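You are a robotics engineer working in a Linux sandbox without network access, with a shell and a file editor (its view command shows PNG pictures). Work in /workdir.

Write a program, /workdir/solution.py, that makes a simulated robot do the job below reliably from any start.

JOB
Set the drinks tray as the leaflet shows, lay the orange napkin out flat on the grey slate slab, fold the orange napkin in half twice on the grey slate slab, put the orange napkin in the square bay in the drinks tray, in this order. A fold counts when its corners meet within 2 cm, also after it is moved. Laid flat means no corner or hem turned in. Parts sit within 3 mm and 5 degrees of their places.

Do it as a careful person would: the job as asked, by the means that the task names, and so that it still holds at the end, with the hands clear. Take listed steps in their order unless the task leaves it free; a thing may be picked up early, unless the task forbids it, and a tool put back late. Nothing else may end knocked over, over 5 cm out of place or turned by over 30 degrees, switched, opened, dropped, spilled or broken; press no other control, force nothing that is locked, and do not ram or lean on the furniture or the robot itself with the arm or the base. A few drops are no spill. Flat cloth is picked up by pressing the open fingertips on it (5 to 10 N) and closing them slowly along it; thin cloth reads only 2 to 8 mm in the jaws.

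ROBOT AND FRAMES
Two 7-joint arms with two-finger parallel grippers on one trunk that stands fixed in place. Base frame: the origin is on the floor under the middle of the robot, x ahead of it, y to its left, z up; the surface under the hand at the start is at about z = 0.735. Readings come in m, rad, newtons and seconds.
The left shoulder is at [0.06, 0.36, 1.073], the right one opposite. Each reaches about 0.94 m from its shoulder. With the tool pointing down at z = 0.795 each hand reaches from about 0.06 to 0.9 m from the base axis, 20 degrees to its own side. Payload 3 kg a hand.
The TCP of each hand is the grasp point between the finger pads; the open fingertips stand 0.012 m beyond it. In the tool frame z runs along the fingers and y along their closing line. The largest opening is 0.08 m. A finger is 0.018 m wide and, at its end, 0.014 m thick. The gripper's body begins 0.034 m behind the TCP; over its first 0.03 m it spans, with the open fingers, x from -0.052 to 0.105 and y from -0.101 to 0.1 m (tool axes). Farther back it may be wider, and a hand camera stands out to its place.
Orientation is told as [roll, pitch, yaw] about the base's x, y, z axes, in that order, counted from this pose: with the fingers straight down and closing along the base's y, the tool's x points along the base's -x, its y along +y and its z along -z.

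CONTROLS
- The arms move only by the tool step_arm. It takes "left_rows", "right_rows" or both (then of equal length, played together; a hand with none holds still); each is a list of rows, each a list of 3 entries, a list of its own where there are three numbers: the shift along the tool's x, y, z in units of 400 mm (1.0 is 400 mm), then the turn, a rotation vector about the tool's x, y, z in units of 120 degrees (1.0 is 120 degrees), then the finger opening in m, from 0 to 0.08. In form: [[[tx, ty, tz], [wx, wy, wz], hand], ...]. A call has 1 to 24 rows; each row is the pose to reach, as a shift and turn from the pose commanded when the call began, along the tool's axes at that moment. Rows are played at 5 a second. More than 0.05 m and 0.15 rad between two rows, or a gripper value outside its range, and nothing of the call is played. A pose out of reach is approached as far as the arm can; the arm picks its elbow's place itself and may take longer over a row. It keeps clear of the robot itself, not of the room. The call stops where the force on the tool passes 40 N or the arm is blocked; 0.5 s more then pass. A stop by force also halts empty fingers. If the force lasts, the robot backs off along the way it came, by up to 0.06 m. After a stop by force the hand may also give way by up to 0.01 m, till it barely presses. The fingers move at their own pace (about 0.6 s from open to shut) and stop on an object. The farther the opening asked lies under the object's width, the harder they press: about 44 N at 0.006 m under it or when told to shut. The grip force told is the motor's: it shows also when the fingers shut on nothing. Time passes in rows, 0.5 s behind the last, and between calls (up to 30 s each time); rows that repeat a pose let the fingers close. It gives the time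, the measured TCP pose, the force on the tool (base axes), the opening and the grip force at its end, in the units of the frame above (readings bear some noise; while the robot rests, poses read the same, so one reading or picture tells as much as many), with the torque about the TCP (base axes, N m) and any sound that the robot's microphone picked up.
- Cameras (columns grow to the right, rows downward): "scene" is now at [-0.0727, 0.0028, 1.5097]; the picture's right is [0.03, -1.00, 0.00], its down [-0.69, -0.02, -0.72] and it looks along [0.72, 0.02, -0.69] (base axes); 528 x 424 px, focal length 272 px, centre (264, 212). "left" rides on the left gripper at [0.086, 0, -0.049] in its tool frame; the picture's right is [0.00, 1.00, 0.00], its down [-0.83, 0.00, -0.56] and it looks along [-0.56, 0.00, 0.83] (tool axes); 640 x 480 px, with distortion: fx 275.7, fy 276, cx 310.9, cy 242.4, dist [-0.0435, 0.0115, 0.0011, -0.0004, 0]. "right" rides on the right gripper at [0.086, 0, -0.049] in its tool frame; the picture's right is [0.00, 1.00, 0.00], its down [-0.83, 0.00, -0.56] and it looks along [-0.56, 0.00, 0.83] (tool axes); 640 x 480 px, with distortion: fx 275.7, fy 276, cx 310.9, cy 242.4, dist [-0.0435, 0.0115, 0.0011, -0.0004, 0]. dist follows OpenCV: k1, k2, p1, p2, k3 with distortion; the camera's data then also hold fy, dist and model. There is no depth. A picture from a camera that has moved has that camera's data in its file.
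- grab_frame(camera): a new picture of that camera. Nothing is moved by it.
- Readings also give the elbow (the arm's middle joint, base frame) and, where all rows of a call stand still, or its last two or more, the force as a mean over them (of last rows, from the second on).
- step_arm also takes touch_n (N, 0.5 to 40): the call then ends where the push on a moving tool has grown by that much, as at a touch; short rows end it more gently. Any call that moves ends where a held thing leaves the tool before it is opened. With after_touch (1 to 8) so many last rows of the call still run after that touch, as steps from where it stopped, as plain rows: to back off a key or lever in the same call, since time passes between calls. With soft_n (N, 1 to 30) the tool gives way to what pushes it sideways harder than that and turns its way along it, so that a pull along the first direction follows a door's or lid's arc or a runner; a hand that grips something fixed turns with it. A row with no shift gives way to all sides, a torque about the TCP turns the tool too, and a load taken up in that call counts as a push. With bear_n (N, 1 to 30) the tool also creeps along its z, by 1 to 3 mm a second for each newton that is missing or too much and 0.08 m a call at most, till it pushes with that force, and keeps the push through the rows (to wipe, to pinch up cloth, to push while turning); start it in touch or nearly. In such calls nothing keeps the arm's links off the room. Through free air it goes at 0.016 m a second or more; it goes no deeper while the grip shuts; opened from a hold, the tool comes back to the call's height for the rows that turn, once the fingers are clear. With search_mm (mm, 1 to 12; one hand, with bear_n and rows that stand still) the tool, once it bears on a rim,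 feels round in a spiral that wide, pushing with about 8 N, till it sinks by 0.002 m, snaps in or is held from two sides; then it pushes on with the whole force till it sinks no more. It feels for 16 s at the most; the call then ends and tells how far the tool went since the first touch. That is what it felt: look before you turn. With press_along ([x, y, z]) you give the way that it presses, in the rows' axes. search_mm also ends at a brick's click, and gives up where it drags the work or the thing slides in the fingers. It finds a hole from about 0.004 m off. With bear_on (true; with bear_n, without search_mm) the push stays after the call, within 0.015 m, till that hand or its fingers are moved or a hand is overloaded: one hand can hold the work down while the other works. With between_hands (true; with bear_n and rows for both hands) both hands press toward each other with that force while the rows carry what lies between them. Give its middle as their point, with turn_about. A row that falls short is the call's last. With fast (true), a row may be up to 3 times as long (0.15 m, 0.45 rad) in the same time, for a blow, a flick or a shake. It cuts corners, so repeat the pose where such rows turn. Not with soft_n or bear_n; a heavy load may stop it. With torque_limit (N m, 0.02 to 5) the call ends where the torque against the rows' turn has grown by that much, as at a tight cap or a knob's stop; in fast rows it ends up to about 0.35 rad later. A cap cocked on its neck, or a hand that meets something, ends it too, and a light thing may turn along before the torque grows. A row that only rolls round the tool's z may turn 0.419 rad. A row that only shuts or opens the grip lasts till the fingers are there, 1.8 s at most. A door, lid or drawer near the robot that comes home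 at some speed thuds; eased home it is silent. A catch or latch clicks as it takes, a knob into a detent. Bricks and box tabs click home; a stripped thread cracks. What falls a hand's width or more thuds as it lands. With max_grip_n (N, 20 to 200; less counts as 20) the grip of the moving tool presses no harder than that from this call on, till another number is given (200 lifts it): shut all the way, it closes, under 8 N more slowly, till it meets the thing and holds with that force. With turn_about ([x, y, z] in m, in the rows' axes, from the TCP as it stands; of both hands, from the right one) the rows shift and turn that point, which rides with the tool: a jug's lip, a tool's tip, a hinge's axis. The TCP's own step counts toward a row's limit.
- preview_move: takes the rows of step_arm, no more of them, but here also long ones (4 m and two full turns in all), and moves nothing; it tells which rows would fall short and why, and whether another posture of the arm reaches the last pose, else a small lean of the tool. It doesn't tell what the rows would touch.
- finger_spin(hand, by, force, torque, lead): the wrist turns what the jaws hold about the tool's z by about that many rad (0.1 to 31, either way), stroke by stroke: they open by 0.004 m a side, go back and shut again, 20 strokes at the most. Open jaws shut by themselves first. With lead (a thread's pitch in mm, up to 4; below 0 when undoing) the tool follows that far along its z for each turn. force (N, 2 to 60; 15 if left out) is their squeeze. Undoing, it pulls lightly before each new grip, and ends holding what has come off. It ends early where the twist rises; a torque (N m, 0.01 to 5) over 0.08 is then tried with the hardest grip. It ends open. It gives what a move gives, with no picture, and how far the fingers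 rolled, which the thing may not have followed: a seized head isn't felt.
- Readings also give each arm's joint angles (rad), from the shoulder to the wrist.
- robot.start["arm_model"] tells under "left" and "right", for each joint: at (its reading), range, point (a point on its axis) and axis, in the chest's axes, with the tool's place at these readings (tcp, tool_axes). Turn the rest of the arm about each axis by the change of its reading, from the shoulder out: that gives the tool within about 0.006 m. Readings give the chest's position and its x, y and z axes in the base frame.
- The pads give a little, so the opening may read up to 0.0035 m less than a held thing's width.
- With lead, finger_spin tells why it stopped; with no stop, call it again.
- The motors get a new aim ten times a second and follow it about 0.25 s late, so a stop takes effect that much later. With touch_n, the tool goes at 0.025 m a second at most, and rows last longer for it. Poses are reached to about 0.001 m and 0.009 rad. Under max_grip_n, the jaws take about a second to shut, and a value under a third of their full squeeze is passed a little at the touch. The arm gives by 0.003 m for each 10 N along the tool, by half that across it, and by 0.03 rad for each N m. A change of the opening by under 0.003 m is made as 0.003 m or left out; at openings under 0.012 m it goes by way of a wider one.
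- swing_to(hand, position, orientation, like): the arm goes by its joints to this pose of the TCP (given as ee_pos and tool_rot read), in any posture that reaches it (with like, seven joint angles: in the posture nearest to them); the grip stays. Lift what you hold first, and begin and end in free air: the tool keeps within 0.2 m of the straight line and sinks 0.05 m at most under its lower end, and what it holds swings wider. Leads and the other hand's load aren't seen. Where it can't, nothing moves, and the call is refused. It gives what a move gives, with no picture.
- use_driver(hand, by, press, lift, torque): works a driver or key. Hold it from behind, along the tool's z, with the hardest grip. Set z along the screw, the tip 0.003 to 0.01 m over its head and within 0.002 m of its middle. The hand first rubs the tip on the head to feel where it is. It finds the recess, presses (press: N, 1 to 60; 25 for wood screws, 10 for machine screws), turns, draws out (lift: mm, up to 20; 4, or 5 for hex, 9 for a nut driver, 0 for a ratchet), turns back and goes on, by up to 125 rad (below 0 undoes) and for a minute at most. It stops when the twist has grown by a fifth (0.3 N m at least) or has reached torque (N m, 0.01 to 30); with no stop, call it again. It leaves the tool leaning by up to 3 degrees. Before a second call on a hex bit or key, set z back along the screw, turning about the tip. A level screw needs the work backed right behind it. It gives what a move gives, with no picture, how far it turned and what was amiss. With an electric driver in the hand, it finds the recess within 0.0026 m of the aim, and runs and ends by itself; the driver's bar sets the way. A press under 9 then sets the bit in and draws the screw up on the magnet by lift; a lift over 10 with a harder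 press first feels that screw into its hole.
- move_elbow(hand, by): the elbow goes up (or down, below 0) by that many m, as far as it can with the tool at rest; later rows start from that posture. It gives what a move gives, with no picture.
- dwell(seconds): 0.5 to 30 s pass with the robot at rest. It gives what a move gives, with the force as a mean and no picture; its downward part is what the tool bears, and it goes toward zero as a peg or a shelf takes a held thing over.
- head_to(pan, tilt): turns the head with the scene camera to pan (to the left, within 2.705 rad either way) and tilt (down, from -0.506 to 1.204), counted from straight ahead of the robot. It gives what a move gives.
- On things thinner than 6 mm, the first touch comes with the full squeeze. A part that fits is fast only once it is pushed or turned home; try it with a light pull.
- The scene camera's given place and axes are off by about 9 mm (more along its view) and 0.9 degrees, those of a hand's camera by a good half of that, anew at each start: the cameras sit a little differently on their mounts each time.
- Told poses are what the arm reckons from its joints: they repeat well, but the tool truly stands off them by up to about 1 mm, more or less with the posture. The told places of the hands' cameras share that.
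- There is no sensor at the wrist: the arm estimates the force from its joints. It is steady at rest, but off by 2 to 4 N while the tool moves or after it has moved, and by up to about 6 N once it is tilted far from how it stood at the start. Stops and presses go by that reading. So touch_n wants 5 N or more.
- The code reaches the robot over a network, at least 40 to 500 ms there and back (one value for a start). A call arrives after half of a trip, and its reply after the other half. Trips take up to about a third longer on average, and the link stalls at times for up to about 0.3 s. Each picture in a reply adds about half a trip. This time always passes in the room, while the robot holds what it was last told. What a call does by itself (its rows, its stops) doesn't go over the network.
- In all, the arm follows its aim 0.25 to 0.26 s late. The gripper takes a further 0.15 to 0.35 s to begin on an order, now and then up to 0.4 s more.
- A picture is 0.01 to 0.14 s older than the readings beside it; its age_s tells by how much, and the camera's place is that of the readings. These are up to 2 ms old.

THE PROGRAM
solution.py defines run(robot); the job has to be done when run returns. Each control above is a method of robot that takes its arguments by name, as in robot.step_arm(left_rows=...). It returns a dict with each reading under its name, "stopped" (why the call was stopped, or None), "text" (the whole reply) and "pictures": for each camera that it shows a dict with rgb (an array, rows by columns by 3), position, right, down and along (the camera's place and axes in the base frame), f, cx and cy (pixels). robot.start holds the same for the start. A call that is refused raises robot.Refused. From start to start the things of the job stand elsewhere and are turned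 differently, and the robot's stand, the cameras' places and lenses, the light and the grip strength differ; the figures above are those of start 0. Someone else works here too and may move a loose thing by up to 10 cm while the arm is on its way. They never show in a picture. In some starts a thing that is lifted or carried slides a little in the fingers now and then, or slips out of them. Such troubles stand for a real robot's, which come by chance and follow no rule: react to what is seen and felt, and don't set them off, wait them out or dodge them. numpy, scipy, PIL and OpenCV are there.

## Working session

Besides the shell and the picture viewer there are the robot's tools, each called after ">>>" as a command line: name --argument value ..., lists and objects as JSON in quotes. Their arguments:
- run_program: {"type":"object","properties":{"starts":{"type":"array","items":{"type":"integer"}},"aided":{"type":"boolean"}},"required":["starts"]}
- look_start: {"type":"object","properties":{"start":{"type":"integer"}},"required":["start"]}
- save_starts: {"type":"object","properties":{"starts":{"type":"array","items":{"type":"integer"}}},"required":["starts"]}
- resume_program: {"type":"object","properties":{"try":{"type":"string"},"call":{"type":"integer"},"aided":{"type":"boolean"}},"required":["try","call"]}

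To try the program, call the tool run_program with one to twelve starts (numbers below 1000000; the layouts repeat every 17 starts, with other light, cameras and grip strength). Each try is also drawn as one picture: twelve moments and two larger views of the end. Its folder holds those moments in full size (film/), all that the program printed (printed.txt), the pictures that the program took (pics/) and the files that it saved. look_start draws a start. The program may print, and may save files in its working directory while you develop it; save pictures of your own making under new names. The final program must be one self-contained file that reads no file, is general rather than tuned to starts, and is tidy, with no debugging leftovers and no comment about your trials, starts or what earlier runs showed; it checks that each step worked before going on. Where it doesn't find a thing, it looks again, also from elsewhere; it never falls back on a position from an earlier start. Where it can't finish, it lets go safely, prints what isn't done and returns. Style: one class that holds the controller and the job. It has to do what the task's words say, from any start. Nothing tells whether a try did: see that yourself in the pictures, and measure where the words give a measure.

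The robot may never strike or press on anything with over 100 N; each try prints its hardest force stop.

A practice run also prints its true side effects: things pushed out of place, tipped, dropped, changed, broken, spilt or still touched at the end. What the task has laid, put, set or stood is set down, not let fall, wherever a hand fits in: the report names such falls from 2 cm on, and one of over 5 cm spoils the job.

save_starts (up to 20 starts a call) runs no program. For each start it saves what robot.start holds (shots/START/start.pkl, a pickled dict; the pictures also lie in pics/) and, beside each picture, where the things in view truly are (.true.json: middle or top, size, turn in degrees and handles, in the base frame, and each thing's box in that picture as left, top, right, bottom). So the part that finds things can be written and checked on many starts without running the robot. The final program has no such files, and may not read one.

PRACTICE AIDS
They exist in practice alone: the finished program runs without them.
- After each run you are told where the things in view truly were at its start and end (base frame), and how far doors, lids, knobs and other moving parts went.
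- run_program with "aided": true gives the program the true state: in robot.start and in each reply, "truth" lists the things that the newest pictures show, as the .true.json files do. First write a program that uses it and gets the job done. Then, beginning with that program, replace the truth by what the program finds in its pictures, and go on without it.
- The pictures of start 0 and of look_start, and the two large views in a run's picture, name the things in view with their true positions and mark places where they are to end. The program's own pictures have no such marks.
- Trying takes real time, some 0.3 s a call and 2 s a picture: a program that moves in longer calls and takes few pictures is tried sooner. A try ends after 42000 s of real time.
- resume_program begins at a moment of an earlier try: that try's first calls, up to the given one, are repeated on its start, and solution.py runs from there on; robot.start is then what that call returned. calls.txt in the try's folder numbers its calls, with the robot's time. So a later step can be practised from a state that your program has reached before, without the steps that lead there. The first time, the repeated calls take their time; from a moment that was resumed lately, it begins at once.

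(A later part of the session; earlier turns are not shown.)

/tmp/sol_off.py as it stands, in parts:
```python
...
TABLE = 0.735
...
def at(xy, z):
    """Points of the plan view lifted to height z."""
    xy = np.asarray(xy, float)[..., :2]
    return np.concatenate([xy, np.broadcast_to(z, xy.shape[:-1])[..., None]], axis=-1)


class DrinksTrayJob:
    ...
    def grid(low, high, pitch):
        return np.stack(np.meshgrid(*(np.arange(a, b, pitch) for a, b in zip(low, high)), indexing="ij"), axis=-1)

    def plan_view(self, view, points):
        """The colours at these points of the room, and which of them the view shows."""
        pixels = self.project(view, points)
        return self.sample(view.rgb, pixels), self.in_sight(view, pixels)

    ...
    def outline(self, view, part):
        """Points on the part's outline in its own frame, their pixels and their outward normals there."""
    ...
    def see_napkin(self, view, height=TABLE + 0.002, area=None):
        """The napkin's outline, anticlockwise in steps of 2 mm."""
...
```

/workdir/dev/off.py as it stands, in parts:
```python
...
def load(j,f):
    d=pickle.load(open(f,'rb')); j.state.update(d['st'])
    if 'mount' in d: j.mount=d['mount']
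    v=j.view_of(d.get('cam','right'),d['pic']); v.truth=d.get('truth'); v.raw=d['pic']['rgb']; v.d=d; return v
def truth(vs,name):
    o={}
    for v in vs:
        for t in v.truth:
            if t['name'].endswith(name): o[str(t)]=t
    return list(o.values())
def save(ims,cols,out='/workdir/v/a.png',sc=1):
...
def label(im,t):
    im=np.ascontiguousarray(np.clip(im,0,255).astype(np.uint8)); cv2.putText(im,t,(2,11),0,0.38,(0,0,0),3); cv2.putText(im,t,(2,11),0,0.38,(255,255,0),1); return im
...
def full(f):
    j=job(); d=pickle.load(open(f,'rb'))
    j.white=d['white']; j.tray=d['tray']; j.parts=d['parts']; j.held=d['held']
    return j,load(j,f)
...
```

```bash
cd /workdir && cat dev/p0_head.py dev/p2_camera.py && cat dev/tail.py dev/xlib.py dev/xp.py dev/xf.py dev/x17.py dev/x11.py
```

```text
"""Set the drinks tray, then spread the napkin on the slab, fold it twice and put it in the tray's bay."""

import contextlib
import itertools
from types import SimpleNamespace

import cv2
import numpy as np
from scipy import ndimage
from scipy.optimize import least_squares
from scipy.spatial.transform import Rotation

STEPS = ("set the drinks tray", "lay the napkin out flat", "fold the napkin twice", "put the napkin in the bay")
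HANDS = ("left", "right")
SIDE = {"left": 1.0, "right": -1.0}
OTHER = {"left": "right", "right": "left"}
UP = np.array([0.0, 0.0, 1.0])
FINGERS_DOWN = np.diag([-1.0, 1.0, -1.0])
TABLE = 0.735

# Sections of a finger: z, half width, inner and outer face counted from the pad.
FINGER = ((0.012, 0.009, 0.0, 0.014), (-0.008, 0.009, 0.0, 0.016), (-0.009, 0.009, 0.005, 0.016),
          (-0.022, 0.011, 0.011, 0.026), (-0.04, 0.011, 0.009, 0.027))
# The hand as boxes (low and high corner) and drums (radius, from z, to z) in the tool frame.
HAND_BOXES = np.array([[(-19, -104, -122), (19, 104, -34)], [(-26, -65, -110), (26, 65, -58)], [(-32, 0, -157), (32, 90, -115)],
                       [(-53, -17, -82), (-26, 17, -43)], [(72, -24, -88), (116, 24, -44)], [(26, -10, -100), (80, 10, -68)]]) / 1000
HAND_CORNERS = np.array([corner for box in HAND_BOXES for corner in itertools.product(*box.T)])
HAND_DRUMS = ((0.033, -0.11, -0.08), (0.044, -0.29, -0.107))
WRIST_BACK, WRIST_ASIDE, ARM_LENGTH = 0.207, 0.088, 0.719
REST_POSTURE = (-0.6, -0.5, 0.05, 2.7, 0.0, 1.0, -0.8)
# With the elbow out, a hand at the table's edge can point down and ahead: the postures for both.
EDGE_POSTURES = {"left": ((-1.4, 0.7, 1.3, 2.4, -1.0, 1.1, -0.8), (-1.8, 1.1, 1.3, 2.6, -2.3, 0.8, 0.0)),
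                 "right": ((-0.1, 0.8, 1.0, 1.8, -0.9, 0.9, -0.3), (0.0, 0.9, 0.95, 1.95, -1.9, 0.7, 0.6))}
EYE, GAZE = np.array([0.086, 0.0, -0.049]), np.array([-0.56, 0.0, 0.83])

# The tray in its own frame: u runs from the bay to the glasses, v to the left of that.
TRAY_HALF = np.array([0.195, 0.102])
TRAY_TOP, TRAY_FLOOR = TABLE + 0.022, TABLE + 0.009
BAY_MIDDLE, BAY_HALF = np.array([-0.095, 0.0]), np.array([0.092, 0.094])
SEATS = {"decanter": [(0.036, 0.046)], "pot": [(0.036, -0.05)],
         "glass": [(u, v) for u in (0.106, 0.162) for v in (0.064, 0.0, -0.064)]}
SEAT_RADIUS = {"decanter": 0.0288, "pot": 0.0288, "glass": 0.0176}
LEAFLET_WIDTH = 0.42

# The parts are round: (radius, height) from the foot up.
PROFILES = {kind: np.array(profile) / 1000 for kind, profile in {
    "decanter": [(26.5, 0), (28, 2.7), (28, 75), (12.9, 100), (12.2, 121), (14.3, 122.6), (14.9, 128)],
    "stopper": [(6.1, 0), (7.5, 3.2), (7.8, 15), (10, 15.2), (14.8, 18.2), (14.7, 30.7), (8.7, 37.3)],
    "pot": [(24.7, 0), (27.9, 3.2), (27.9, 46.6), (27.1, 48.2)],
    "lid": [(20.5, 0), (22.5, 5.8), (27.6, 6.1), (28.2, 10.6), (7.7, 15.6), (9, 27.5), (5.7, 31.2)],
    "glass": [(16.8, 0), (18.8, 54.2)],
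    "ring": [(19, 0), (19, 16)]}.items()}
# Shapes whose outlines show within those of the parts.
INSIDES = {kind: np.array(profile) / 1000 for kind, profile in {
    "decanter": [(24.2, 6.5), (25.3, 73.5), (18.7, 84)],
    "pot": [(23.3, 48.2), (23.3, 48.4)],
    "lid": [(7.7, 15.6), (9, 27.5), (5.7, 31.2)],
    "glass": [(15.5, 11.4), (17, 53.8)]}.items()}
# What to look for round each part's axis: colour, height, inner and outer radius, weight.
MARKS = {
    "pot": [("yellow", 0.047, 0.0235, 0.028, 0.7), ("dark", 0.047, 0, 0.02, 0.5), ("dark", 0.047, 0.024, 0.028, -0.5), ("yellow", 0.047, 0.034, 0.04, -0.5)],
    "lid": [("yellow", 0.01, 0.012, 0.026, 0.8), ("green", 0.027, 0, 0.006, 0.4), ("green", 0.027, 0.012, 0.017, -0.8), ("yellow", 0.01, 0.033, 0.04, -0.8)],
    "glass": [("green", 0.008, 0, 0.014, 0.6), ("green", 0.045, 0, 0.016, 0.6), ("green", 0.025, 0.025, 0.032, -1.0)],
    "decanter": [("wine", 0.012, 0, 0.023, 0.6), ("wine", 0.07, 0, 0.023, 0.6), ("wine", 0.04, 0.038, 0.05, -1.2)],
    "stopper": [("amber", 0.026, 0, 0.013, 1.2), ("amber", 0.026, 0.019, 0.027, -1.2)],
    "ring": [("walnut", 0.012, 0.008, 0.018, 1.2), ("walnut", 0.012, 0.024, 0.032, -1.5)]}
# What shows of each part however it lies: a colour, and the height and radius of a ball full of it.
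BLOBS = {"pot": ("yellow", 0.022, 0.022), "lid": ("yellow", 0.008, 0.018), "glass": ("green", 0.027, 0.015),
         "decanter": ("wine", 0.043, 0.024), "stopper": ("amber", 0.024, 0.011)}
# The ways a fallen part may point: tilt from upright and step between headings, in degrees.
TUMBLES = ((0, 360), (22, 40), (45, 24), (68, 15), (90, 6), (112, 20), (137, 24), (179, 360))
# Freedoms of a fit are rows of a shift of the part's foot and a change of its axis.
SLIDING, FLOATING = np.eye(6)[:2], np.eye(6)[:3]
COUNTS = {"pot": 1, "lid": 1, "glass": 6, "decanter": 1, "stopper": 1, "ring": 1}
# How high over its foot the fingertips take each part, and how wide it is there.
GRIPS = {"decanter": (0.098, 0.027), "stopper": (0.0185, 0.029), "pot": (0.033, 0.056), "lid": (0.0175, 0.017), "glass": (0.035, 0.037)}
# The part that each closure sits in, and how deep.
CLOSES = {"stopper": ("decanter", 0.015), "lid": ("pot", 0.006)}
# Where each hand looks from in a survey: x, y counted from the tray, z, yaw, pitch.
TOURS = {"left": ((0.66, 0.16, 0.98, 0.0, 0.15), (0.68, -0.01, 0.95, 0.0, 0.15), (0.74, 0.16, 0.98, -1.57, 0.1),
                  (0.73, 0.06, 0.94, -3.14, 0.45), (0.6, 0.1, 0.94, -3.14, 0.45)),
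         "right": ((0.66, -0.02, 0.98, 0.0, 0.15), (0.64, -0.28, 0.98, 0.0, 0.15), (0.74, -0.18, 0.98, 1.57, 0.1),
                   (0.73, -0.04, 0.94, 3.14, 0.45), (0.59, -0.27, 0.95, 3.14, 0.45), (0.79, -0.3, 0.96, 3.14, 0.5))}
# Close looks at the empty tray, which pin down how each camera sits on its hand.
CLOSE_LOOKS = {"left": ((0.72, 0.08, 0.835, -1.4, 0.0), (0.75, 0.04, 0.835, -0.3, -0.15)),
               "right": ((0.74, -0.06, 0.835, 1.4, 0.0), (0.75, -0.02, 0.835, 0.3, -0.15))}
PITCHES, YAWS = np.radians(np.arange(-140, 141, 2.5)), np.radians(np.arange(-180, 180, 7.5))

NAPKIN = 0.26
# The strip of table top in front of the slab.
TABLE_MARGIN = 0.0295
# The height of the TCP with the fingertips on flat cloth, and the leans tried for that.
ON_CLOTH, LEANS = TABLE + 0.0135, sorted(np.arange(-0.6, 0.61, 0.03), key=abs)
# The yaws at which the hands work side by side, with their cameras on the outside.
ABREAST = {"left": -np.pi / 2, "right": np.pi / 2}
# The outward directions of the right, far, left and near hem.
HEMS = np.array([(0.0, -1.0), (1.0, 0.0), (0.0, 1.0), (-1.0, 0.0)])
# How far a hem is slid out over the table's edge, and the tilt at which a finger gets under it there.
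OVERHANG, SCOOP_TILT = 0.02, 0.65
# How far from its corners the hands take a hem to fold it over.
INSET = 0.013


class Unfinished(Exception):
    """A step of the job could not be done."""


class Mishap(Exception):
    """A move with the napkin went otherwise than planned."""


def attitude(yaw=0.0, pitch=0.0, roll=0.0):
    """Tool axes (as columns) for angles counted from the fingers-down pose."""
    return Rotation.from_euler("xyz", [roll, pitch, yaw]).as_matrix() @ FINGERS_DOWN


def turn_between(a, b):
    return Rotation.from_matrix(a.T @ b).as_rotvec()


def turned(axes, rotvec):
    return axes @ rotation(rotvec)


def swing(a, b):
    """The shortest rotation vector that takes direction a to direction b."""
    normal = np.cross(a, b)
    return unit(normal) * np.arctan2(length(normal), np.sum(a * b, axis=-1))[..., None]


def rotation(rotvec):
    return Rotation.from_rotvec(rotvec).as_matrix()


def length(v):
    return np.linalg.norm(v, axis=-1)


def unit(v):
    v = np.asarray(v, float)
    return v / np.maximum(length(v), 1e-12)[..., None]


def heading(angle):
    return np.stack([np.cos(angle), np.sin(angle)], axis=-1)


def bearing(v):
    return np.arctan2(v[..., 1], v[..., 0])


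def across(v):
    return np.stack([-v[..., 1], v[..., 0]], axis=-1)


def wrap(angle, period=2 * np.pi):
    return (angle + period / 2) % period - period / 2


def ramp(value, low, high):
    return np.clip((value - low) / (high - low), 0.0, 1.0)


def at(xy, z):
    """Points of the plan view lifted to height z."""
    xy = np.asarray(xy, float)[..., :2]
    return np.concatenate([xy, np.broadcast_to(z, xy.shape[:-1])[..., None]], axis=-1)


    # ----------------------------------------------------------------- cameras

    def look(self, camera):
        return self.view_of(camera, self.robot.grab_frame(camera=camera)["pictures"][camera])

    def view_of(self, camera, picture):
        rgb = cv2.GaussianBlur(np.asarray(picture["rgb"], np.float32), (0, 0), 0.6)
        view = SimpleNamespace(
            camera=camera, rgb=rgb, origin=np.array(picture["position"], float),
            axes=Rotation.from_matrix(np.column_stack([picture[k] for k in ("right", "down", "along")])).as_matrix(),
            focal=np.array([picture["f"], picture.get("fy", picture["f"])]),
            centre=np.array([picture["cx"], picture["cy"]]), dist=np.array(picture.get("dist", np.zeros(5)), float),
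            free=np.ones(rgb.shape[:2], np.uint8))
        if camera in HANDS:
            view.tool, view.gap = self.pose(camera), self.width(camera)
            self.mask_fingers(view)
        return view

    def mask_fingers(self, view):
        """Mark the pixels that the camera's own hand covers."""
        position, axes = view.tool
        view.free[:] = 1
        for side in (-1, 1):
            for low, high in zip(FINGER[:-1], FINGER[1:]):
                corners = np.array([(x * half, side * (view.gap / 2 + y), z) for z, half, inner, outer in (low, high)
                                    for x in (-1, 1) for y in (inner, outer)])
                self.paint(view, view.free, position + corners @ axes.T, 0)
        palm = np.array([(x, y, -0.037) for x in (-0.02, 0.02) for y in np.linspace(-0.04, 0.04, 5)])
        view.free[max(0, int(self.project(view, position + palm @ axes.T)[:, 1].min())):] = 0
        margin = 4 if self.mount[view.camera].any() else 22
        view.free = cv2.erode(view.free, cv2.getStructuringElement(cv2.MORPH_ELLIPSE, (2 * margin + 1,) * 2))

    def paint(self, view, canvas, points, value):
        cv2.fillConvexPoly(canvas, cv2.convexHull(np.round(self.project(view, points)).astype(np.int32)), value)

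    def frame(self, view):
        """The camera's place and axes with the error of its mount taken out."""
        mount = self.mount[view.camera]
        return view.origin + view.axes @ mount[:3], turned(view.axes, mount[3:])

    def project(self, view, points):
        origin, axes = self.frame(view)
        local = (points - origin) @ axes
        depth = np.maximum(local[..., 2], 0.005)
        x, y = local[..., 0] / depth, local[..., 1] / depth
        k1, k2, p1, p2, k3 = view.dist[:5]
        r2 = np.minimum(x * x + y * y, 3.0)
        gain = 1 + r2 * (k1 + r2 * (k2 + r2 * k3)) + np.clip(2 * (p1 * y + p2 * x), -0.02, 0.02)
        return np.stack([x * gain + p2 * r2, y * gain + p1 * r2], axis=-1) * view.focal + view.centre

    @staticmethod
    def sample(image, pixels):
        flat = np.asarray(pixels, np.float32).reshape(-1, 2)
        padded = np.resize(flat, (-(-max(len(flat), 1) // 512), 512, 2))
        values = cv2.remap(image, padded, None, cv2.INTER_LINEAR, borderMode=cv2.BORDER_REPLICATE)
        return values.reshape(-1, *image.shape[2:])[:len(flat)].reshape(pixels.shape[:-1] + image.shape[2:])

    def in_sight(self, view, pixels, free=None):
        size = np.array(view.rgb.shape[1::-1])
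        return np.all((pixels > 2) & (pixels < size - 3), axis=-1) & (self.sample(view.free if free is None else free, pixels) > 0)

    @staticmethod
    def grid(low, high, pitch):
        return np.stack(np.meshgrid(*(np.arange(a, b, pitch) for a, b in zip(low, high)), indexing="ij"), axis=-1)

    def plan_view(self, view, points):
        """The colours at these points of the room, and which of them the view shows."""
        pixels = self.project(view, points)
        return self.sample(view.rgb, pixels), self.in_sight(view, pixels)

    def tones(self, view, rgb=None):
        """Redness, yellowness and lightness, each as a logarithm and counted from the bay's lining."""
        tone = np.log(((view.rgb if rgb is None else rgb) + 14.0) / (self.white[view.camera] + 14.0).astype(np.float32))
        return tone[..., 0] - tone[..., 1], tone[..., 1] - tone[..., 2], np.maximum(tone[..., 0], tone[..., 1])

    def edge_strength(self, view, pixels, normals, offsets, rising=False):
        """How sharply the colour changes along each normal; where rising is set, only getting brighter counts."""
        probes = pixels[:, None] + offsets[:, None] * normals[:, None]
        profile = sum(self.sample(view.rgb, probes + k * across(normals)[:, None]) for k in (-1, 0, 1)) / 3
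        slope = 2 * ndimage.gaussian_filter1d(profile, 1.1, axis=1, order=1, mode="nearest")
        return np.where(np.reshape(rising, (-1, 1)), np.maximum(slope.sum(-1), 0) / 3 ** 0.5, length(slope))

    def find_edges(self, view, pixels, normals, reach, rising=False, free=None):
        """Where the picture's edges cross these normals, and how clear they are (0 to 1)."""
        offsets = np.arange(-reach - 2, reach + 2.01, 0.5)
        strength = self.edge_strength(view, pixels, normals, offsets, rising)[:, 3:-3]
        middle, offsets = strength[:, 1:-1], offsets[4:-4]
        peaks = (middle >= strength[:, :-2]) & (middle > strength[:, 2:])
        best = np.argmax(peaks * middle * np.exp(-0.5 * (offsets / reach) ** 2), axis=1)
        rows = np.arange(len(best))
        before, peak, after = (strength[rows, best + k] for k in range(3))
        shift = offsets[best] + np.clip(0.25 * (after - before) / np.maximum(2 * peak - before - after, 1e-6), -0.5, 0.5)
        seen = np.all([self.in_sight(view, pixels + k * (reach + 1) * normals, free) for k in (-1, 0, 1)], axis=0)
        return pixels + shift[:, None] * normals, seen * peaks[rows, best] * ramp(peak, 3.0, 17.0)



def run(robot):
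    DrinksTrayJob(robot).run()

import pickle, time, builtins
def print(*a):
    with open('log.txt','a') as f: builtins.print(*a,file=f)
np.set_printoptions(precision=4,suppress=True,linewidth=200)
class X(DrinksTrayJob):
    t0=time.time(); n=0
    def log(s,m,h='left'):
        print(m,s.state['time_s'],round(time.time()-s.t0,1),s.state[h+'_ee_pos'],s.state[h+'_tool_rot'],s.state[h+'_ft_force'],s.state[h+'_width'],s.state[h+'_grasp_force'],(s.state['stopped'] or '')[:70],[l for l in s.state['text'].split('\n') if 'reach' in l or 'sound' in l or 'search' in l or 'felt' in l])
    def snap(s,c,name=''):
        rep=s.robot.grab_frame(camera=c)
        s.n+=1
        pickle.dump(dict(mount=s.mount,white=s.white,tray=s.tray,parts=s.parts,held=s.held,pic=rep['pictures'][c],cam=c,truth=rep.get('truth'),st={k:v for k,v in s.state.items() if k not in('pictures',)}),open(f'{s.n:03d}{name}.pkl','wb'))
        if 'truth' in rep: s.state['truth']=rep['truth']
        return rep
    def nap(s):
        return [t for t in s.state['truth'] if 'napkin' in t['name']][0]
    def corners(s): return np.array(s.nap()['own_corners'])
    def yawto(s,h,p,yaw,pitch=0,opening=None,step=0.04):
        p0,R=s.pose(h); e=Rotation.from_matrix(R@FINGERS_DOWN).as_euler('xyz')
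        mid=lambda q: bearing(q-s.shoulder[h])-SIDE[h]*0.785
        p=np.array(p,float)
        y0=mid(p0)+wrap(e[2]-mid(p0)); y1=mid(p)+wrap(yaw-mid(p))
        return s.through(h,[(p0+(p-p0)*k,attitude(y0+(y1-y0)*k,e[1]+(pitch-e[1])*k,e[0]*(1-k))) for k in (1/3,2/3,1)],opening,step)
    def xpinch(s,h,xy,yaw,pitch=0,w=0.04,force=7,z0=0.765):
        s.yawto(h,at(xy,0.82),yaw,pitch,w); s.move(h,at(xy,z0))
        s.move(h,at(xy,0.735),step=0.005,touch_n=6); s.log('touch',h)
        s.fingers(h,[w,w]+list(np.arange(w-0.005,0.004,-0.005))+[0,0],bear_n=force)
        s.fingers(h,[0]); s.log('pinch',h)
    def play(s,paths,**o):
        r=super().play(paths,**o); s.left_to_go={h:np.round((s.pose(h)[0]-p[-1][0])*1e3,1) for h,p in paths.items()}
        if r or 'search_mm' in o or 'reach' in s.state['text'] or 'sound' in s.state['text']:
            for h in paths: s.log(f'  !{h} {s.left_to_go[h]}',h)
        return r
    tag=''
    def look(s,c):
        return s.view_of(c,s.snap(c,s.tag)['pictures'][c])
    NAMES={'decanter':'decanter','stopper':'glass stopper','pot':'olive pot','lid':'pot lid','glass':'liqueur glass','ring':'stopper ring'}
    def err(s,p):
        T=[t for t in s.state.get('truth') or [] if t['name'].endswith(s.NAMES[p.kind])]
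        if not T: return None
        c=p.foot+p.axis*PROFILES[p.kind][-1,1]/2
        return np.round(min((c-t['centre'] for t in T),key=length)*1e3,1)
    def survey(s):
        s.tag='sv'; super().survey(); print('SURVEY',s.state['time_s'],s.tray,' '.join(f"{p.kind[:3]}({p.foot[0]:.2f},{p.foot[1]:.2f}){getattr(p,'vote',0)*getattr(p,'quality',0):.2f}" for p in s.parts))
    def plan_step(s,c,g):
        p=super().plan_step(c,g); print('PLAN',g.kind,p.hand,f'cost {p.cost:.1f}',np.round(np.degrees([p.pitch,p.take,p.put])),p.part.foot,p.goal.foot,'' if p.goal is g else f'RELAY {p.goal.axis}',s.state['time_s']); return p
    def take(s,p):
        s.tag='t'+p.part.kind; r=super().take(p); s.log(f' take {r}',p.hand); return r
    def put(s,p):
        s.tag='p'+p.part.kind; r=super().put(p); s.log(f' put {r} {s.err(p.goal)}',p.hand); return r
    def fit_part(s,views,part,*a,**k):
        r=super().fit_part(views,part,*a,**k)
        if s.tag!='sv': print('   fit',s.n,r.kind,np.round((r.foot-part.foot)*1e3,1),np.round(np.degrees(r.axis-part.axis),1),f'q {r.quality:.2f} err',s.err(r))
        return r
    def fit_tray(s,*a,**k):
        t=s.tray; r=super().fit_tray(*a,**k); print('   tray',s.n,np.round((s.tray-t)*1e3,1),np.round(r,2)); return r
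    def fit_tumbled(s,v,k,c):
        t=time.time(); r=super().fit_tumbled(v,k,c); T=[t for t in s.state.get('truth') or [] if t['name'].endswith(s.NAMES[k])]
        T=min(T,key=lambda t:length(t['centre']-c),default={})
        print('TUMBLED',s.n,k,c,r.axis,f'q {r.quality:.2f} v {r.vote:.2f}',s.err(r),'tilt',round(np.degrees(np.arccos(r.axis[2]))),T.get('tilt'),round(time.time()-t)); return r
    def sits_well(s,v,p):
        r=super().sits_well(v,p)
        if (len(v)<3 and (not r or len(v)==2)) or (len(v)>2 and r!=any(q.kind==p.kind and q.seat==p.seat for q in s.parts) and p.kind!='pot'): print('SITS',s.n,p.kind,r,s.err(p))
        return r
    def check_held(s,v,*a):
        h=s.held[v.camera]; super().check_held(v,*a)
        if s.held[v.camera] is not h: print('SLID',s.n,h.kind,(s.held[v.camera].foot-h.foot)*1e3,s.err(s.carried(v.camera)))
import glob,traceback
class XP(X):
    def look(s,c):
        v=super().look(c)
        if s.slab is not None: s.ntop=s.n; s.tell(s.tag)
        return v
    def tell(s,tag):
        try:
            n=s.nap(); C=s.corners()
            print('SHOT',s.n,tag,s.state['time_s'],'open',n['lies_open'],'top',n['top_z'],np.round((C-[0,0,TABLE])*1e3).astype(int).tolist(),'sides',np.round(length(C-np.roll(C,1,0))*1e3))
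        except Exception as e: print('SHOT',s.n,tag,'no truth')
    def mark(s,a,b):
        f=glob.glob(f'{s.ntop:03d}*.pkl')[0]; d=pickle.load(open(f,'rb')); d.setdefault('marks',[]).append((a,b)); pickle.dump(d,open(f,'wb'))
    def survey_napkin(s):
        s.tag='top'; n=super().survey_napkin(); s.tag='mid'
        print(f'NAP {n.share:.2f}',n.whole.astype(int),np.round(length(n.sides)*1e3).astype(int)); return n
    def pinch(s,h,spot,axes,*a):
        if axes is not None: d=axes[:2,1]*s.opening[h]/2; s.mark(spot-d,spot+d)
        try: super().pinch(h,spot,axes,*a)
        finally: s.log('pinch',h)
    def drag(s,a,b,*k): s.mark(a,b); super().drag(a,b,*k)
    def hang(s,*a):
        r=super().hang(*a); print(f'SPAN {r:.3f}'); n=s.ntop; s.tag='hang'; s.look('scene'); s.tag='mid'; s.ntop=n; return r
    ROUNDS=16; ntop=0
    def study(s,cams):
        n=s.ntop; s.tag='study'
        for c in cams: s.look(c)
        s.tag='mid'; s.ntop=n
    def corner_below(s,*a):
        s.tag='low'
        try: return super().corner_below(*a)
        finally: s.tag='mid'
    def gaps(s,m):
        C=s.corners(); D=length(C[:,None]-C[None]); print('GAPS',m,np.sort(np.round(D[np.triu_indices(4,1)]*1e3).astype(int)))
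    def note(s,m):
        if isinstance(m,Exception): print('MISHAP',m,[f.name for f in traceback.extract_tb(m.__traceback__)][1:],s.state['time_s'])
        else: print('NOTE',*m)
    def find_slab(s,v):
        super().find_slab(v); print('INIT',s.slab.ravel(),s.stage,s.state['time_s']); s.keep()
    def prepare(s):
        try: s.set_tray()
        except Unfinished as e: print('TRAY',e); raise
        s.tag='start'; s.find_slab(s.view_from_above(np.array([0.69,s.tray[1]+0.37])))
        print('INIT',s.slab.ravel(),s.stage,s.state['time_s']); s.keep()
    KEEP=('mount','white','tray','parts','leaflet','heap','slab','stage')
    def keep(s): pickle.dump({k:getattr(s,k) for k in s.KEEP},open('state.pk','wb'))
    @classmethod
    def resume(cls,robot,run):
        st=pickle.load(open(sorted(glob.glob(f'/workdir/runs/{run}/*.pkl'))[0],'rb'))['st']; st.update({k:v for k,v in robot.start.items() if k!='pictures'})
        st.update(robot.dwell(seconds=0.5))
        s=cls(SimpleNamespace(start=st)); s.robot=robot; s.__dict__.update(pickle.load(open(f'/workdir/runs/{run}/state.pk','rb'))); s.keep()
        s.opening={h:0.0 if s.width(h)<0.012 else min(0.08,s.width(h)) for h in HANDS}; print('INIT'); return s
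def guarded(f):
    def run(robot):
        try: f(robot)
        except Exception: print('CRASH',traceback.format_exc()[-700:])
    return run
class XF(XP):
    def rel(s,m,cams=None):
        s.study(sorted(s.pinching)[:1] if cams is None else cams); C=s.corners()
        for h in sorted(s.pinching):
            p,a=s.pose(h); R=(C-p-0.012*a[:,2])@a*[1,SIDE[h],-1]*1e3
            print('REL',m,h,round(s.width(h)*1e3,1),[r.round().astype(int).tolist() for r in R if length(r)<70])
    def pairs(s,m):
        C=s.corners(); print('C',m,np.round((C-[0,0,TABLE])*1e3).astype(int).tolist(),'top',round((s.nap()['top_z']-TABLE)*1e3),'open',s.nap()['lies_open'],'gaps',np.sort(np.round(length(C[:,None]-C[None])[np.triu_indices(4,1)]*1e3).astype(int)))
    def survey_napkin(s):
        n=super().survey_napkin()
        if s.steps_done>1: s.pairs(s.n)
        return n
    def see_round(s,*a):
        s.tag='bay'; n=super().see_round(*a)
        if n: print(f'NAP {n.share:.2f}',n.whole.astype(int),np.round(length(n.sides)*1e3).astype(int)); s.pairs('bay')
        return n
def traced(name):
    def f(s,*a,**k):
        print('DO',name,s.n,s.state['time_s']); return getattr(XP,name)(s,*a,**k)
    setattr(XF,name,f)
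for name in 'open_out take_near_corners lay_out draw_hem fold stow turn_napkin'.split(): traced(name)
def quiet(name):
    g=getattr(XF,name)
    def f(s,*a):
        try: g(s,*a)
        except (IndexError,KeyError,TypeError): print('no truth',a[0])
    setattr(XF,name,f)
quiet('rel'); quiet('pairs')
def swing_arm(s,h,p,a,q=None):
    r=XP.swing_arm(s,h,p,a,q); print('SWING',h,r,np.round(p,2),q is not None,np.round(s.state[h+'_joint angles'],2),np.round((s.pose(h)[0]-p)*1e3),s.state['stopped']); return r
XF.swing_arm=swing_arm
class XT(XF):
    def check_folded(s,n,w):
        if s.tag!='bay':
            for p in n.points[[2,1][:1+(w>0.2)]]:
                a=attitude(0.0,0.39); s.travel('left',at(p-(0.03,0),TABLE+0.14)-a@EYE,a,0.08); k=s.ntop; s.tag='close'; s.look('left'); s.tag='mid'; s.ntop=k
        return super().check_folded(n,w)
    def survey_napkin(s):
        s.t1=getattr(s,'t1',s.state['time_s'])
        if s.state['time_s']-s.t1>1300: raise Unfinished('time')
        return super().survey_napkin()
@guarded
def run(robot):
    XT(robot).run(); print('END')
@guarded
def run(robot):
    XF(robot).run(); print('END')
```

```bash
cd /workdir && cat dev/lp.py && python3 dev/lp.py 038_start82 038_start83 038_start84 038_start85 | cut -c1-1500
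```

```text
import sys,re
for r in sys.argv[1:]:
    print('\n==',r,end=''); on=False
    for l in open(f'/workdir/runs/{r}/log.txt'):
        on|=l.startswith('INIT') or l.startswith('CRASH')
        w=l.split()
        if not on or not w: continue
        if w[0]=='SHOT':
            if w[2]=='top': print(f'\n{w[1]}:{w[5] if "open" in l else ""}',end=' ')
        elif w[0]=='NAP': print(''.join(re.findall(r'\[.*?\]',l)[0][1:-1].split()),end=' ')
        elif w[0]=='pinch': print('p%.1f'%(1e3*float(re.findall(r'\] ([\d.]+) ([\d.]+) ',l)[-1][0])),end=' ')
        elif w[0]=='DO': print(w[1][:4].upper(),end=' ')
        elif w[0] in('REL','NOTE') or w[0]=='SWING' and w[2]=='True': pass
        elif w[0]=='C': print(l[l.index('gaps')+4:].strip(),end=' ')
        elif w[0]=='SPAN': print('S'+w[1][2:],end=' ')
        elif w[0]=='MISHAP': f=re.findall(r"'(\w+)'",l); print('MIS',*[h for h in('left','right') if h in l],'>'.join(x for x in f if x not in('spread_napkin','open_out','f')).replace('check_',''),end=' ')
        elif w[0][0]=='!':
            if 'changed by as' not in l: print(w[0][:2]+('(lost)' if 'held thing' in l else '(arm)' if 'other arm' in l else '(reach)' if 'reach' in l else '(force)' if 'force' in l else '(?)'),end=' ')
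        else: print(re.sub(r'(\.\d{3})\d+',r'\1',l.strip())[:150],end=' ')
print()

== 038_start82INIT [0.540 0.147 0.9    0.479] [0.720 0.316] 445.0 
81:0.27 0001 OPEN p2.1 p1.9 S334 p1.9 LAY_ S235 
88:0.75 1111 DRAW 
89:0.98 1101 TAKE p2.2 p2.1 LAY_ S236 
93:0.78 1111 DRAW 
94:0.98 1101 TAKE p2.2 p2.1 LAY_ S236 
98:0.78 1111 DRAW 
99:0.98 1101 OPEN p2.1 p2.1 S240 p1.9 LAY_ S236 
106:0.54 
107:0.54 
108:0.54 Not done: lay the napkin out flat, fold the napkin twice, put the napkin in the bay (the napkin is nowhere within reach) END 
== 038_start83INIT [0.538 0.147 0.896  0.477] [0.717 0.312] 500.9 
93:0.32 0101 OPEN p2.4 p2.2 S296 p1.4 LAY_ S223 
100:0.69 1111 DRAW 
101:0.96 0111 TAKE p2.4 p1.9 LAY_ S214 
105:0.72 1111 DRAW 
106:0.96 0111 TAKE p2.2 p1.9 LAY_ S222 
110:0.71 1111 DRAW 
111:0.96 1111 FOLD DRAW 
112:0.96 1111 [248 250 260 260 352 367] 
117:0.51 1111 [  6   9 254 257 258 261] TURN 
120:0.5 1111 [  6   9 254 257 259 262] 
121:0.5 1111 [  7   8 252 255 256 259] FOLD DRAW 
122:0.5 1110 [  8   9 256 259 260 262] 
127:0.26 1101 [ 3  7  9  9 13 15] STOW TURN 
129:0.27 1111 [ 2  8  9  9 14 15] DRAW 
130:0.26 1111 [ 3  7  9  9 14 16] 1110 [ 5  6  7  8 10 12] END 
== 038_start84INIT [0.541 0.145 0.9    0.477] [0.720 0.317 ] 644.3 
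100:0.3 0001 OPEN p2.4 p1.8 S307 p1.8 LAY_ S232 
107:0.61 1111 DRAW 
108:0.8 0111 OPEN p2.0 p2.2 S292 p1.6 LAY_ S233 
115:0.57 1111 DRAW 
116:0.8 1111 DRAW 
117:0.81 1111 DRAW 
118:0.81 1111 DRAW 
119:0.8 1111 OPEN p2.0 p10.4 S280 MIS pinch_corner>corner_below>corner_below 
125:0.54 0001 OPEN p2.2 p2.2 S274 p2.2 LAY_ S236 
132:0.36 
133:0.36 
134:0.36 Not done: lay the napkin out flat, fold the napkin twice, put the napkin in the bay (the napkin is nowhere within reach) END 
== 038_start85INIT [0.539 0.148 0.898  0.478] [0.718 0.344] 528.6 
85:0.31 0101 OPEN p2.0 p1.7 S323 p2.2 LAY_ S237 
92:0.79 1111 DRAW 
93:0.97 1111 FOLD DRAW 
94:0.97 1111 [260 260 263 265 365 376] 
99:0.51 1111 [  4  11 252 256 259 263] TURN 
102:0.51 1111 [  4  11 253 256 260 263] 
103:0.51 1111 [  4  11 251 255 258 262] FOLD DRAW 
104:0.5 1111 [  4  11 257 260 263 266] 
109:0.27 1011 [ 2  7  8  9 14 15] STOW TURN 
111:0.26 1111 [ 3  7  7  9 13 15] 
112:0.27 1111 [ 2  6  8  9 13 15] DRAW 
113:0.25 1111 [ 5  7 11 15 16 19] 1110 [ 5  6  6 10 13 16] END 
```

```bash
cd /workdir && cat dev/off.py dev/ed.py dev/pv.py dev/smoke.sh; ls runs | tail -30; ls runs/038_start82 | head -20
```

```text
import glob,pickle,sys,os
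src=''.join(open(f).read() for f in sorted(glob.glob('/workdir/dev/p[0-9]*.py')))
open('/tmp/sol_off.py','w').write(src)
exec(compile(src,'/tmp/sol_off.py','exec'),globals())
np.set_printoptions(precision=4,suppress=True,linewidth=200)
SURVEY=[0,1,19,3,5,6,24,9,10,28,12,13]
def job():
    return DrinksTrayJob(SimpleNamespace(start=pickle.load(open('/workdir/shots/0/start.pkl','rb'))))
def load(j,f):
    d=pickle.load(open(f,'rb')); j.state.update(d['st'])
    if 'mount' in d: j.mount=d['mount']
    v=j.view_of(d.get('cam','right'),d['pic']); v.truth=d.get('truth'); v.raw=d['pic']['rgb']; v.d=d; return v
def truth(vs,name):
    o={}
    for v in vs:
        for t in v.truth:
            if t['name'].endswith(name): o[str(t)]=t
    return list(o.values())
def save(ims,cols,out='/workdir/v/a.png',sc=1):
    ims=[np.clip(i,0,255).astype(np.uint8) for i in ims]
    ims=[np.dstack([i]*3) if i.ndim==2 else i for i in ims]
    H=max(i.shape[0] for i in ims);W=max(i.shape[1] for i in ims)
    ims=[cv2.copyMakeBorder(i,0,H-i.shape[0]+1,0,W-i.shape[1]+1,0) for i in ims]
    while len(ims)%cols: ims.append(ims[0]*0)
    im=np.vstack([np.hstack(ims[i:i+cols]) for i in range(0,len(ims),cols)])[:,:,::-1]
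    if sc!=1: im=cv2.resize(im,None,fx=sc,fy=sc,interpolation=cv2.INTER_AREA if sc<1 else cv2.INTER_CUBIC)
    cv2.imwrite(out,im)
def label(im,t):
    im=np.ascontiguousarray(np.clip(im,0,255).astype(np.uint8)); cv2.putText(im,t,(2,11),0,0.38,(0,0,0),3); cv2.putText(im,t,(2,11),0,0.38,(255,255,0),1); return im
NAMES={'decanter':'decanter','stopper':'glass stopper','pot':'olive pot','lid':'pot lid','glass':'liqueur glass','ring':'stopper ring'}
def trueparts(j,vs):
    return [j.part(k,[*t['centre'][:2],t['foot_top_z'][0]]) for k,n in NAMES.items() for t in truth(vs,n)]
def survey(s):
    cal=pickle.load(open('/workdir/dev/cal.pkl','rb'))
    j=job(); j.mount=cal[s][0]; j.tray=cal[s][1]['right']
    vs=[load(j,f) for f in sorted(glob.glob(f'/workdir/runs/006_start{s}/*.pkl'))]
    j.balance_colours(vs[:5]); j.balance_colours(vs[5:8])
    return j,vs
def full(f):
    j=job(); d=pickle.load(open(f,'rb'))
    j.white=d['white']; j.tray=d['tray']; j.parts=d['parts']; j.held=d['held']
    return j,load(j,f)
def dots(im,P,c,sc=1):
    for q in P: cv2.circle(im,tuple(np.round(np.clip((q+0.5)*sc-0.5,-9999,9999)).astype(int).tolist()),1 if sc>1.5 else 0,c,-1)
def overlay(j,v,parts=None,sc=1):
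    im=cv2.resize(v.raw,None,fx=sc,fy=sc,interpolation=cv2.INTER_CUBIC)
    for p in (j.parts+([j.carried(v.camera)] if j.held.get(v.camera) else []) if parts is None else parts):
        try: dots(im,j.outline(v,p)[1],(255,0,255),sc)
        except Exception as e: pass
    P=j.tray_edges(v,False)[0]; dots(im,j.project(v,at(j.on_tray(P),P[:,2])),(0,255,255),sc)
    return im
def G(p): return sorted(glob.glob('/workdir/runs/'+p))
def edit(f,*pairs):
    s=open(f).read()
    for a,b in pairs:
        assert s.count(a)==1,(f,a,s.count(a)); s=s.replace(a,b)
    open(f,'w').write(s)
def swap(f,start,end,new):
    s=open(f).read(); a=s.index(start); b=s.index(end,a) if end else len(s); open(f,'w').write(s[:a]+new+s[b:])
import glob
P0,P1,P2,P3,P4,P5,P6,P7,P8,P9=sorted(glob.glob('/workdir/dev/p[0-9]*.py'))
# pv.py cols mm/px files: sharpened plan views round the napkin with true corners
exec(open('/workdir/dev/off.py').read())
ims=[]
for f in sys.argv[3:]:
    j,v=full(f); T=truth([v],'napkin')[0]; C=np.array(T['corners']+T['own_corners']); m=float(sys.argv[2])/1000
    P=j.grid(C[:,:2].min(0)-0.025,C[:,:2].max(0)+0.025,m)[::-1,::-1]; c=j.plan_view(v,at(P,C[:,2].min()+0.002))[0]
    im=label(c+1.2*(c-cv2.GaussianBlur(c,(0,0),3)),f.split('/')[-2].replace('start','')+'/'+os.path.basename(f)[:3])
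    for q in T['own_corners']: cv2.circle(im,tuple(((P[0,0]-q[:2])/m)[::-1].round().astype(int).tolist()),2,(0,0,255),-1)
    ims.append(im)
save(ims,int(sys.argv[1]))
#!/bin/bash
cd /workdir
H=0 SEE=1 FLAT=1 PATCH='J=DrinksTrayJob; J.check_folded=lambda s,n,w:n; J.slide_out=lambda s,n,l:{"right":np.array([.497,.2]),"left":np.array([.497,.46])}; tn=J.turn_napkin; J.turn_napkin=lambda s,n,t,g:n; fc=J.far_corner; J.far_corner=lambda s,h,p:p' timeout 500 python3 dev/mock.py runs/020_start36/243top.pkl | tail -2; grep -A12 CRASH /tmp/mock/log.txt | head -30; grep MISHAP /tmp/mock/log.txt | cut -c1-120 | sed 's/\] .*//' | sort | uniq -c
H=0 SEE=1 PATCH='XF.ROUNDS=3' timeout 500 python3 dev/mock.py runs/020_start36/{235,242,243}top.pkl | tail -1; grep -A12 CRASH /tmp/mock/log.txt | head -30; grep MISHAP /tmp/mock/log.txt | cut -c1-120 | sed 's/\] .*//' | sort | uniq -c
034_start3
035_start51
035_start52
035_start53
035_start57
035_start58
035_start60
035_start63
035_start64
036_start3
037_start65
037_start66
037_start67
037_start68
037_start70
037_start74
037_start80
037_start81
038_start82
038_start83
038_start84
038_start85
038_start86
038_start87
038_start88
038_start89
038_start90
038_start91
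038_start92
038_start93
001sv.pkl
002sv.pkl
003sv.pkl
004sv.pkl
005sv.pkl
006sv.pkl
007sv.pkl
008sv.pkl
009sv.pkl
010sv.pkl
011sv.pkl
012sv.pkl
013sv.pkl
014sv.pkl
015sv.pkl
016tdecanter.pkl
017tdecanter.pkl
018tdecanter.pkl
019pdecanter.pkl
020pdecanter.pkl
```

```bash
cd /workdir && python3 dev/lp.py 038_start86 038_start87 038_start88 038_start89 038_start90 038_start91 038_start92 038_start93 | cut -c1-400
```

```text
== 038_start86INIT [0.54   0.145 0.898  0.477] [0.719  0.317] 420.5 
79:0.28 0001 OPEN p2.0 p1.2 S323 p2.0 LAY_ S230 
86:0.76 1101 DRAW 
87:0.96 1111 FOLD DRAW 
88:0.95 0111 [248 257 260 263 361 367] 
93:0.51 1111 [  2   8 260 260 261 261] TURN 
96:0.49 1111 [  1   8 260 261 261 262] 
97:0.52 1111 [  1   8 256 257 257 258] FOLD DRAW 
98:0.5 1110 [  2   8 262 263 263 264] MIS left fold>go>arrival 
102:0.26 1111 OPEN p5.6 MIS right trail 
104:0.25 1111 OPEN p10.8 MIS right trail 
106:0.28 1111 OPEN p2.8 MIS right trail 
108:0.27 1000 OPEN p10.4 p1.6 S338 p9.2 LAY_ S232 
115:0.75 1111 DRAW 
116:0.97 1111 FOLD DRAW 
117:0.95 1111 [239 253 254 255 349 359] 
122:0.5 1001 [  9  20 245 251 258 265] TURN 
125:0.49 1100 [ 10  20 243 251 258 266] 
126:0.49 1100 [  9  20 241 248 255 262] FOLD DRAW 
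127:0.49 1100 [  8  21 249 255 262 268] 
132:0.27 1101 [ 8 12 17 17 20 27] STOW TURN 
134:0.27 0111 [ 7 13 16 17 18 27] DRAW 
135:0.27 1111 [ 8 13 17 17 18 30] 0110 [10 10 13 15 17 23] END 
== 038_start87INIT [0.54   0.096 0.896  0.426] [0.718  0.261] 528.9 
81:0.3 0010 OPEN p2.5 p1.7 S311 p1.7 LAY_ S225 
88:0.75 1111 DRAW 
89:0.97 1111 FOLD DRAW 
90:0.96 1111 [250 253 256 263 361 362] 
95:0.49 1101 [  5  11 250 252 257 258] TURN 
98:0.5 1111 [  6  10 250 252 256 258] FOLD DRAW 
99:0.5 1111 [  6  10 251 252 257 258] 
104:0.27 1001 [ 5  7  8  8  8 11] STOW TURN 
106:0.26 1111 [ 5  7  8  9  9 12] DRAW 
107:0.27 1111 [ 6  7  8  8  9 11] 1110 [ 5  7  8  8  9 10] END 
== 038_start88INIT [0.539 0.144 0.898  0.476] [0.718 0.326] 473.2 
82:0.33 0001 OPEN p2.4 p1.9 S279 p1.0 LAY_ S236 
89:0.5 
90:0.5 
91:0.5 Not done: lay the napkin out flat, fold the napkin twice, put the napkin in the bay (the napkin is nowhere within reach) END 
== 038_start89INIT [0.539 0.146 0.898  0.478] [0.718 0.312] 420.7 
79:0.4 1010 OPEN p2.0 p0.0 p1.8 S271 MIS pinch_corner>corner_below>corner_below 
86:0.36 0001 OPEN p1.8 MIS right trail 
88:0.31 1100 OPEN p2.0 p2.0 S283 p2.0 LAY_ S236 
95:0.62 1111 DRAW 
96:0.98 0111 TAKE p1.8 p2.0 LAY_ S230 
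100:0.79 1111 DRAW 
101:0.98 1111 FOLD DRAW 
102:0.96 1111 [253 256 260 263 364 365] 
107:0.51 1111 [  7  11 254 255 262 263] TURN 
110:0.5 1111 [  7  10 254 256 262 264] 
111:0.49 1111 [  7  11 250 252 258 260] FOLD DRAW 
112:0.5 1111 [ 10  11 256 258 264 266] 
117:0.27 1111 [ 5 13 15 15 18 20] STOW TURN 
119:0.26 0111 [ 6 13 14 14 17 20] DRAW 
120:0.27 1111 [ 5 12 13 17 18 20] 0110 [ 5  9 11 13 14 15] END 
== 038_start90INIT [0.54   0.146 0.898  0.476] [0.719 0.347] 633.4 
101:0.25 0001 OPEN p1.7 !r(lost) p1.8 S294 p2.0 LAY_ S230 
108:0.75 1111 DRAW 
109:0.98 1111 FOLD DRAW 
110:0.96 1111 [259 260 261 261 366 371] 
115:0.5 1111 [  3   4 260 261 263 264] TURN 
118:0.5 1111 [  3   3 260 261 263 264] 
119:0.5 1111 [  2   3 258 259 260 261] FOLD DRAW 
120:0.49 1111 [  2  12 259 261 262 264] 
125:0.26 1111 [ 3  6  9  9 12 14] STOW TURN 
127:0.26 1111 [ 3  6  9  9 13 14] 
128:0.27 1111 [ 3  6  9  9 12 14] DRAW 
129:0.26 1111 [ 5  5 10 10 11 16] 1111 [ 5  5  8 11 14 15] END 
== 038_start91INIT [0.540 0.198 0.898  0.528] [0.719 0.389] 630.6 
99:0.33 0111 OPEN p8.2 p2.0 S337 p2.0 LAY_ S235 
106:0.71 1111 DRAW 
107:0.99 1111 FOLD DRAW 
108:0.97 1111 [258 259 264 264 369 370] 
113:0.49 1111 [  8  13 259 262 264 266] TURN 
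116:0.49 1111 [  8  13 260 263 264 267] 
117:0.49 1111 [  8  13 257 260 260 264] FOLD DRAW 
118:0.5 1111 [  7  13 261 263 265 267] 
123:0.26 1101 [ 4  6  7 22 22 26] STOW TURN 
125:0.26 0111 [ 4  6  8 18 22 23] 
126:0.27 0111 [ 4  6  8 18 22 24] DRAW 
127:0.26 1111 [ 4  6  7 20 24 24] 0111 [ 4  7 10 13 17 23] END 
== 038_start92INIT [0.541 0.096 0.9    0.426] [0.720 0.293] 437.2 
78:0.26 0101 OPEN p2.5 p1.8 S322 p2.0 LAY_ S232 
85:0.72 1111 DRAW 
86:0.96 1111 FOLD DRAW 
87:0.94 1111 [252 258 261 262 355 374] 
92:0.5 1111 [  4  10 259 259 262 262] TURN 
95:0.49 1111 [  4  10 258 259 261 262] 
96:0.49 1111 [  4  11 254 255 256 258] FOLD DRAW 
97:0.51 1110 [  4   9 262 263 264 265] 
102:0.26 1011 [ 5  5 10 13 15 17] STOW TURN 
104:0.27 1111 [ 5  5 10 12 14 16] DRAW 
105:0.26 1111 [ 5  9 13 13 15 17] 1110 [ 6  8  8 12 13 16] END 
== 038_start93INIT [0.538 0.147 0.896  0.479] [0.717 0.351] 521.8 
84:0.33 0101 DRAW 
85:0.39 0101 OPEN p2.5 MIS right trail 
87:0.4 1000 DRAW 
88:0.46 1001 OPEN p3.1 p0.0 CRASH solution.py", line 2005, in f print('DO',name,s.n,s.state['time_s']); return getattr(XP,name)(s,*a,**k) ~~~~~~~~~~~~~~~~^^^^^^^^^^ File "solution.py", line 1561, in open_out self.pinch_corner("right", tip.point, tip.ways[0]) ~~~~~~~~~~~~~~~~~^^^^^^^^^^^^^^^^^^^^^^^^^^^^^^^^^ File "solution.py", line 1505, in pinch_corner return self.pinch(hand, *self.corner_grip(h
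```

```bash
cd /workdir && cat > dev/t_mask.py <<'EOF'
# t_mask.py cols files: plan view with the outline that see_napkin finds
exec(open('/workdir/dev/off.py').read())
ims=[]
for f in sys.argv[2:]:
    j,v=full(f); j.__dict__.update({k:x for k,x in pickle.load(open(os.path.dirname(f)+'/state.pk','rb')).items() if k in('slab','stage')})
    n=j.see_napkin(v); m=0.0008
    P=j.grid(n.outline.min(0)-0.02,n.outline.max(0)+0.02,m)[::-1,::-1]; c=j.plan_view(v,at(P,TABLE+0.002))[0]
    im=label(c,f.split('/')[-2].replace('start','')+'/'+os.path.basename(f)[:3]+f' {n.share:.2f} {n.whole.astype(int)}')
    for q in n.outline[::2]: cv2.circle(im,tuple(((P[0,0]-q)/m)[::-1].round().astype(int).tolist()),0,(0,255,255),-1)
    for T in truth([v],'napkin') if v.truth else []:
        for q in T['own_corners']: cv2.circle(im,tuple(((P[0,0]-q[:2])/m)[::-1].round().astype(int).tolist()),2,(0,0,255),-1)
    ims.append(im)
save(ims,int(sys.argv[1]))
EOF
python3 dev/t_mask.py 3 runs/038_start82/{089,094,099}top.pkl runs/038_start83/{101,106}top.pkl runs/038_start89/096top.pkl; grep -h "^SHOT \(89\|94\|99\) top" runs/038_start82/log.txt; grep -h "^SHOT \(101\|106\) top" runs/038_start83/log.txt;  grep -h "^SHOT 96 top" runs/038_start89/log.txt
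```

```text
SHOT 89 top 585.2 open 0.98 top 0.745 [[831, 167, 1], [569, 158, 1], [570, 421, 1], [830, 428, 4]] sides [261. 262. 263. 260.]
SHOT 94 top 673.5 open 0.98 top 0.744 [[831, 166, 1], [570, 162, 1], [570, 424, 1], [832, 430, 4]] sides [264. 261. 262. 262.]
SHOT 99 top 777.5 open 0.98 top 0.744 [[832, 166, 1], [570, 162, 2], [569, 424, 1], [830, 431, 3]] sides [265. 262. 262. 261.]
SHOT 101 top 646.1 open 0.96 top 0.755 [[826, 167, 1], [574, 174, 20], [573, 423, 9], [831, 426, 1]] sides [259. 253. 249. 258.]
SHOT 106 top 735.9 open 0.96 top 0.759 [[824, 164, 1], [575, 177, 24], [571, 426, 7], [831, 425, 1]] sides [261. 250. 250. 260.]
SHOT 96 top 734.0 open 0.98 top 0.746 [[570, 422, 1], [830, 425, 9], [829, 161, 2], [579, 172, 9]] sides [250. 260. 264. 250.]
```

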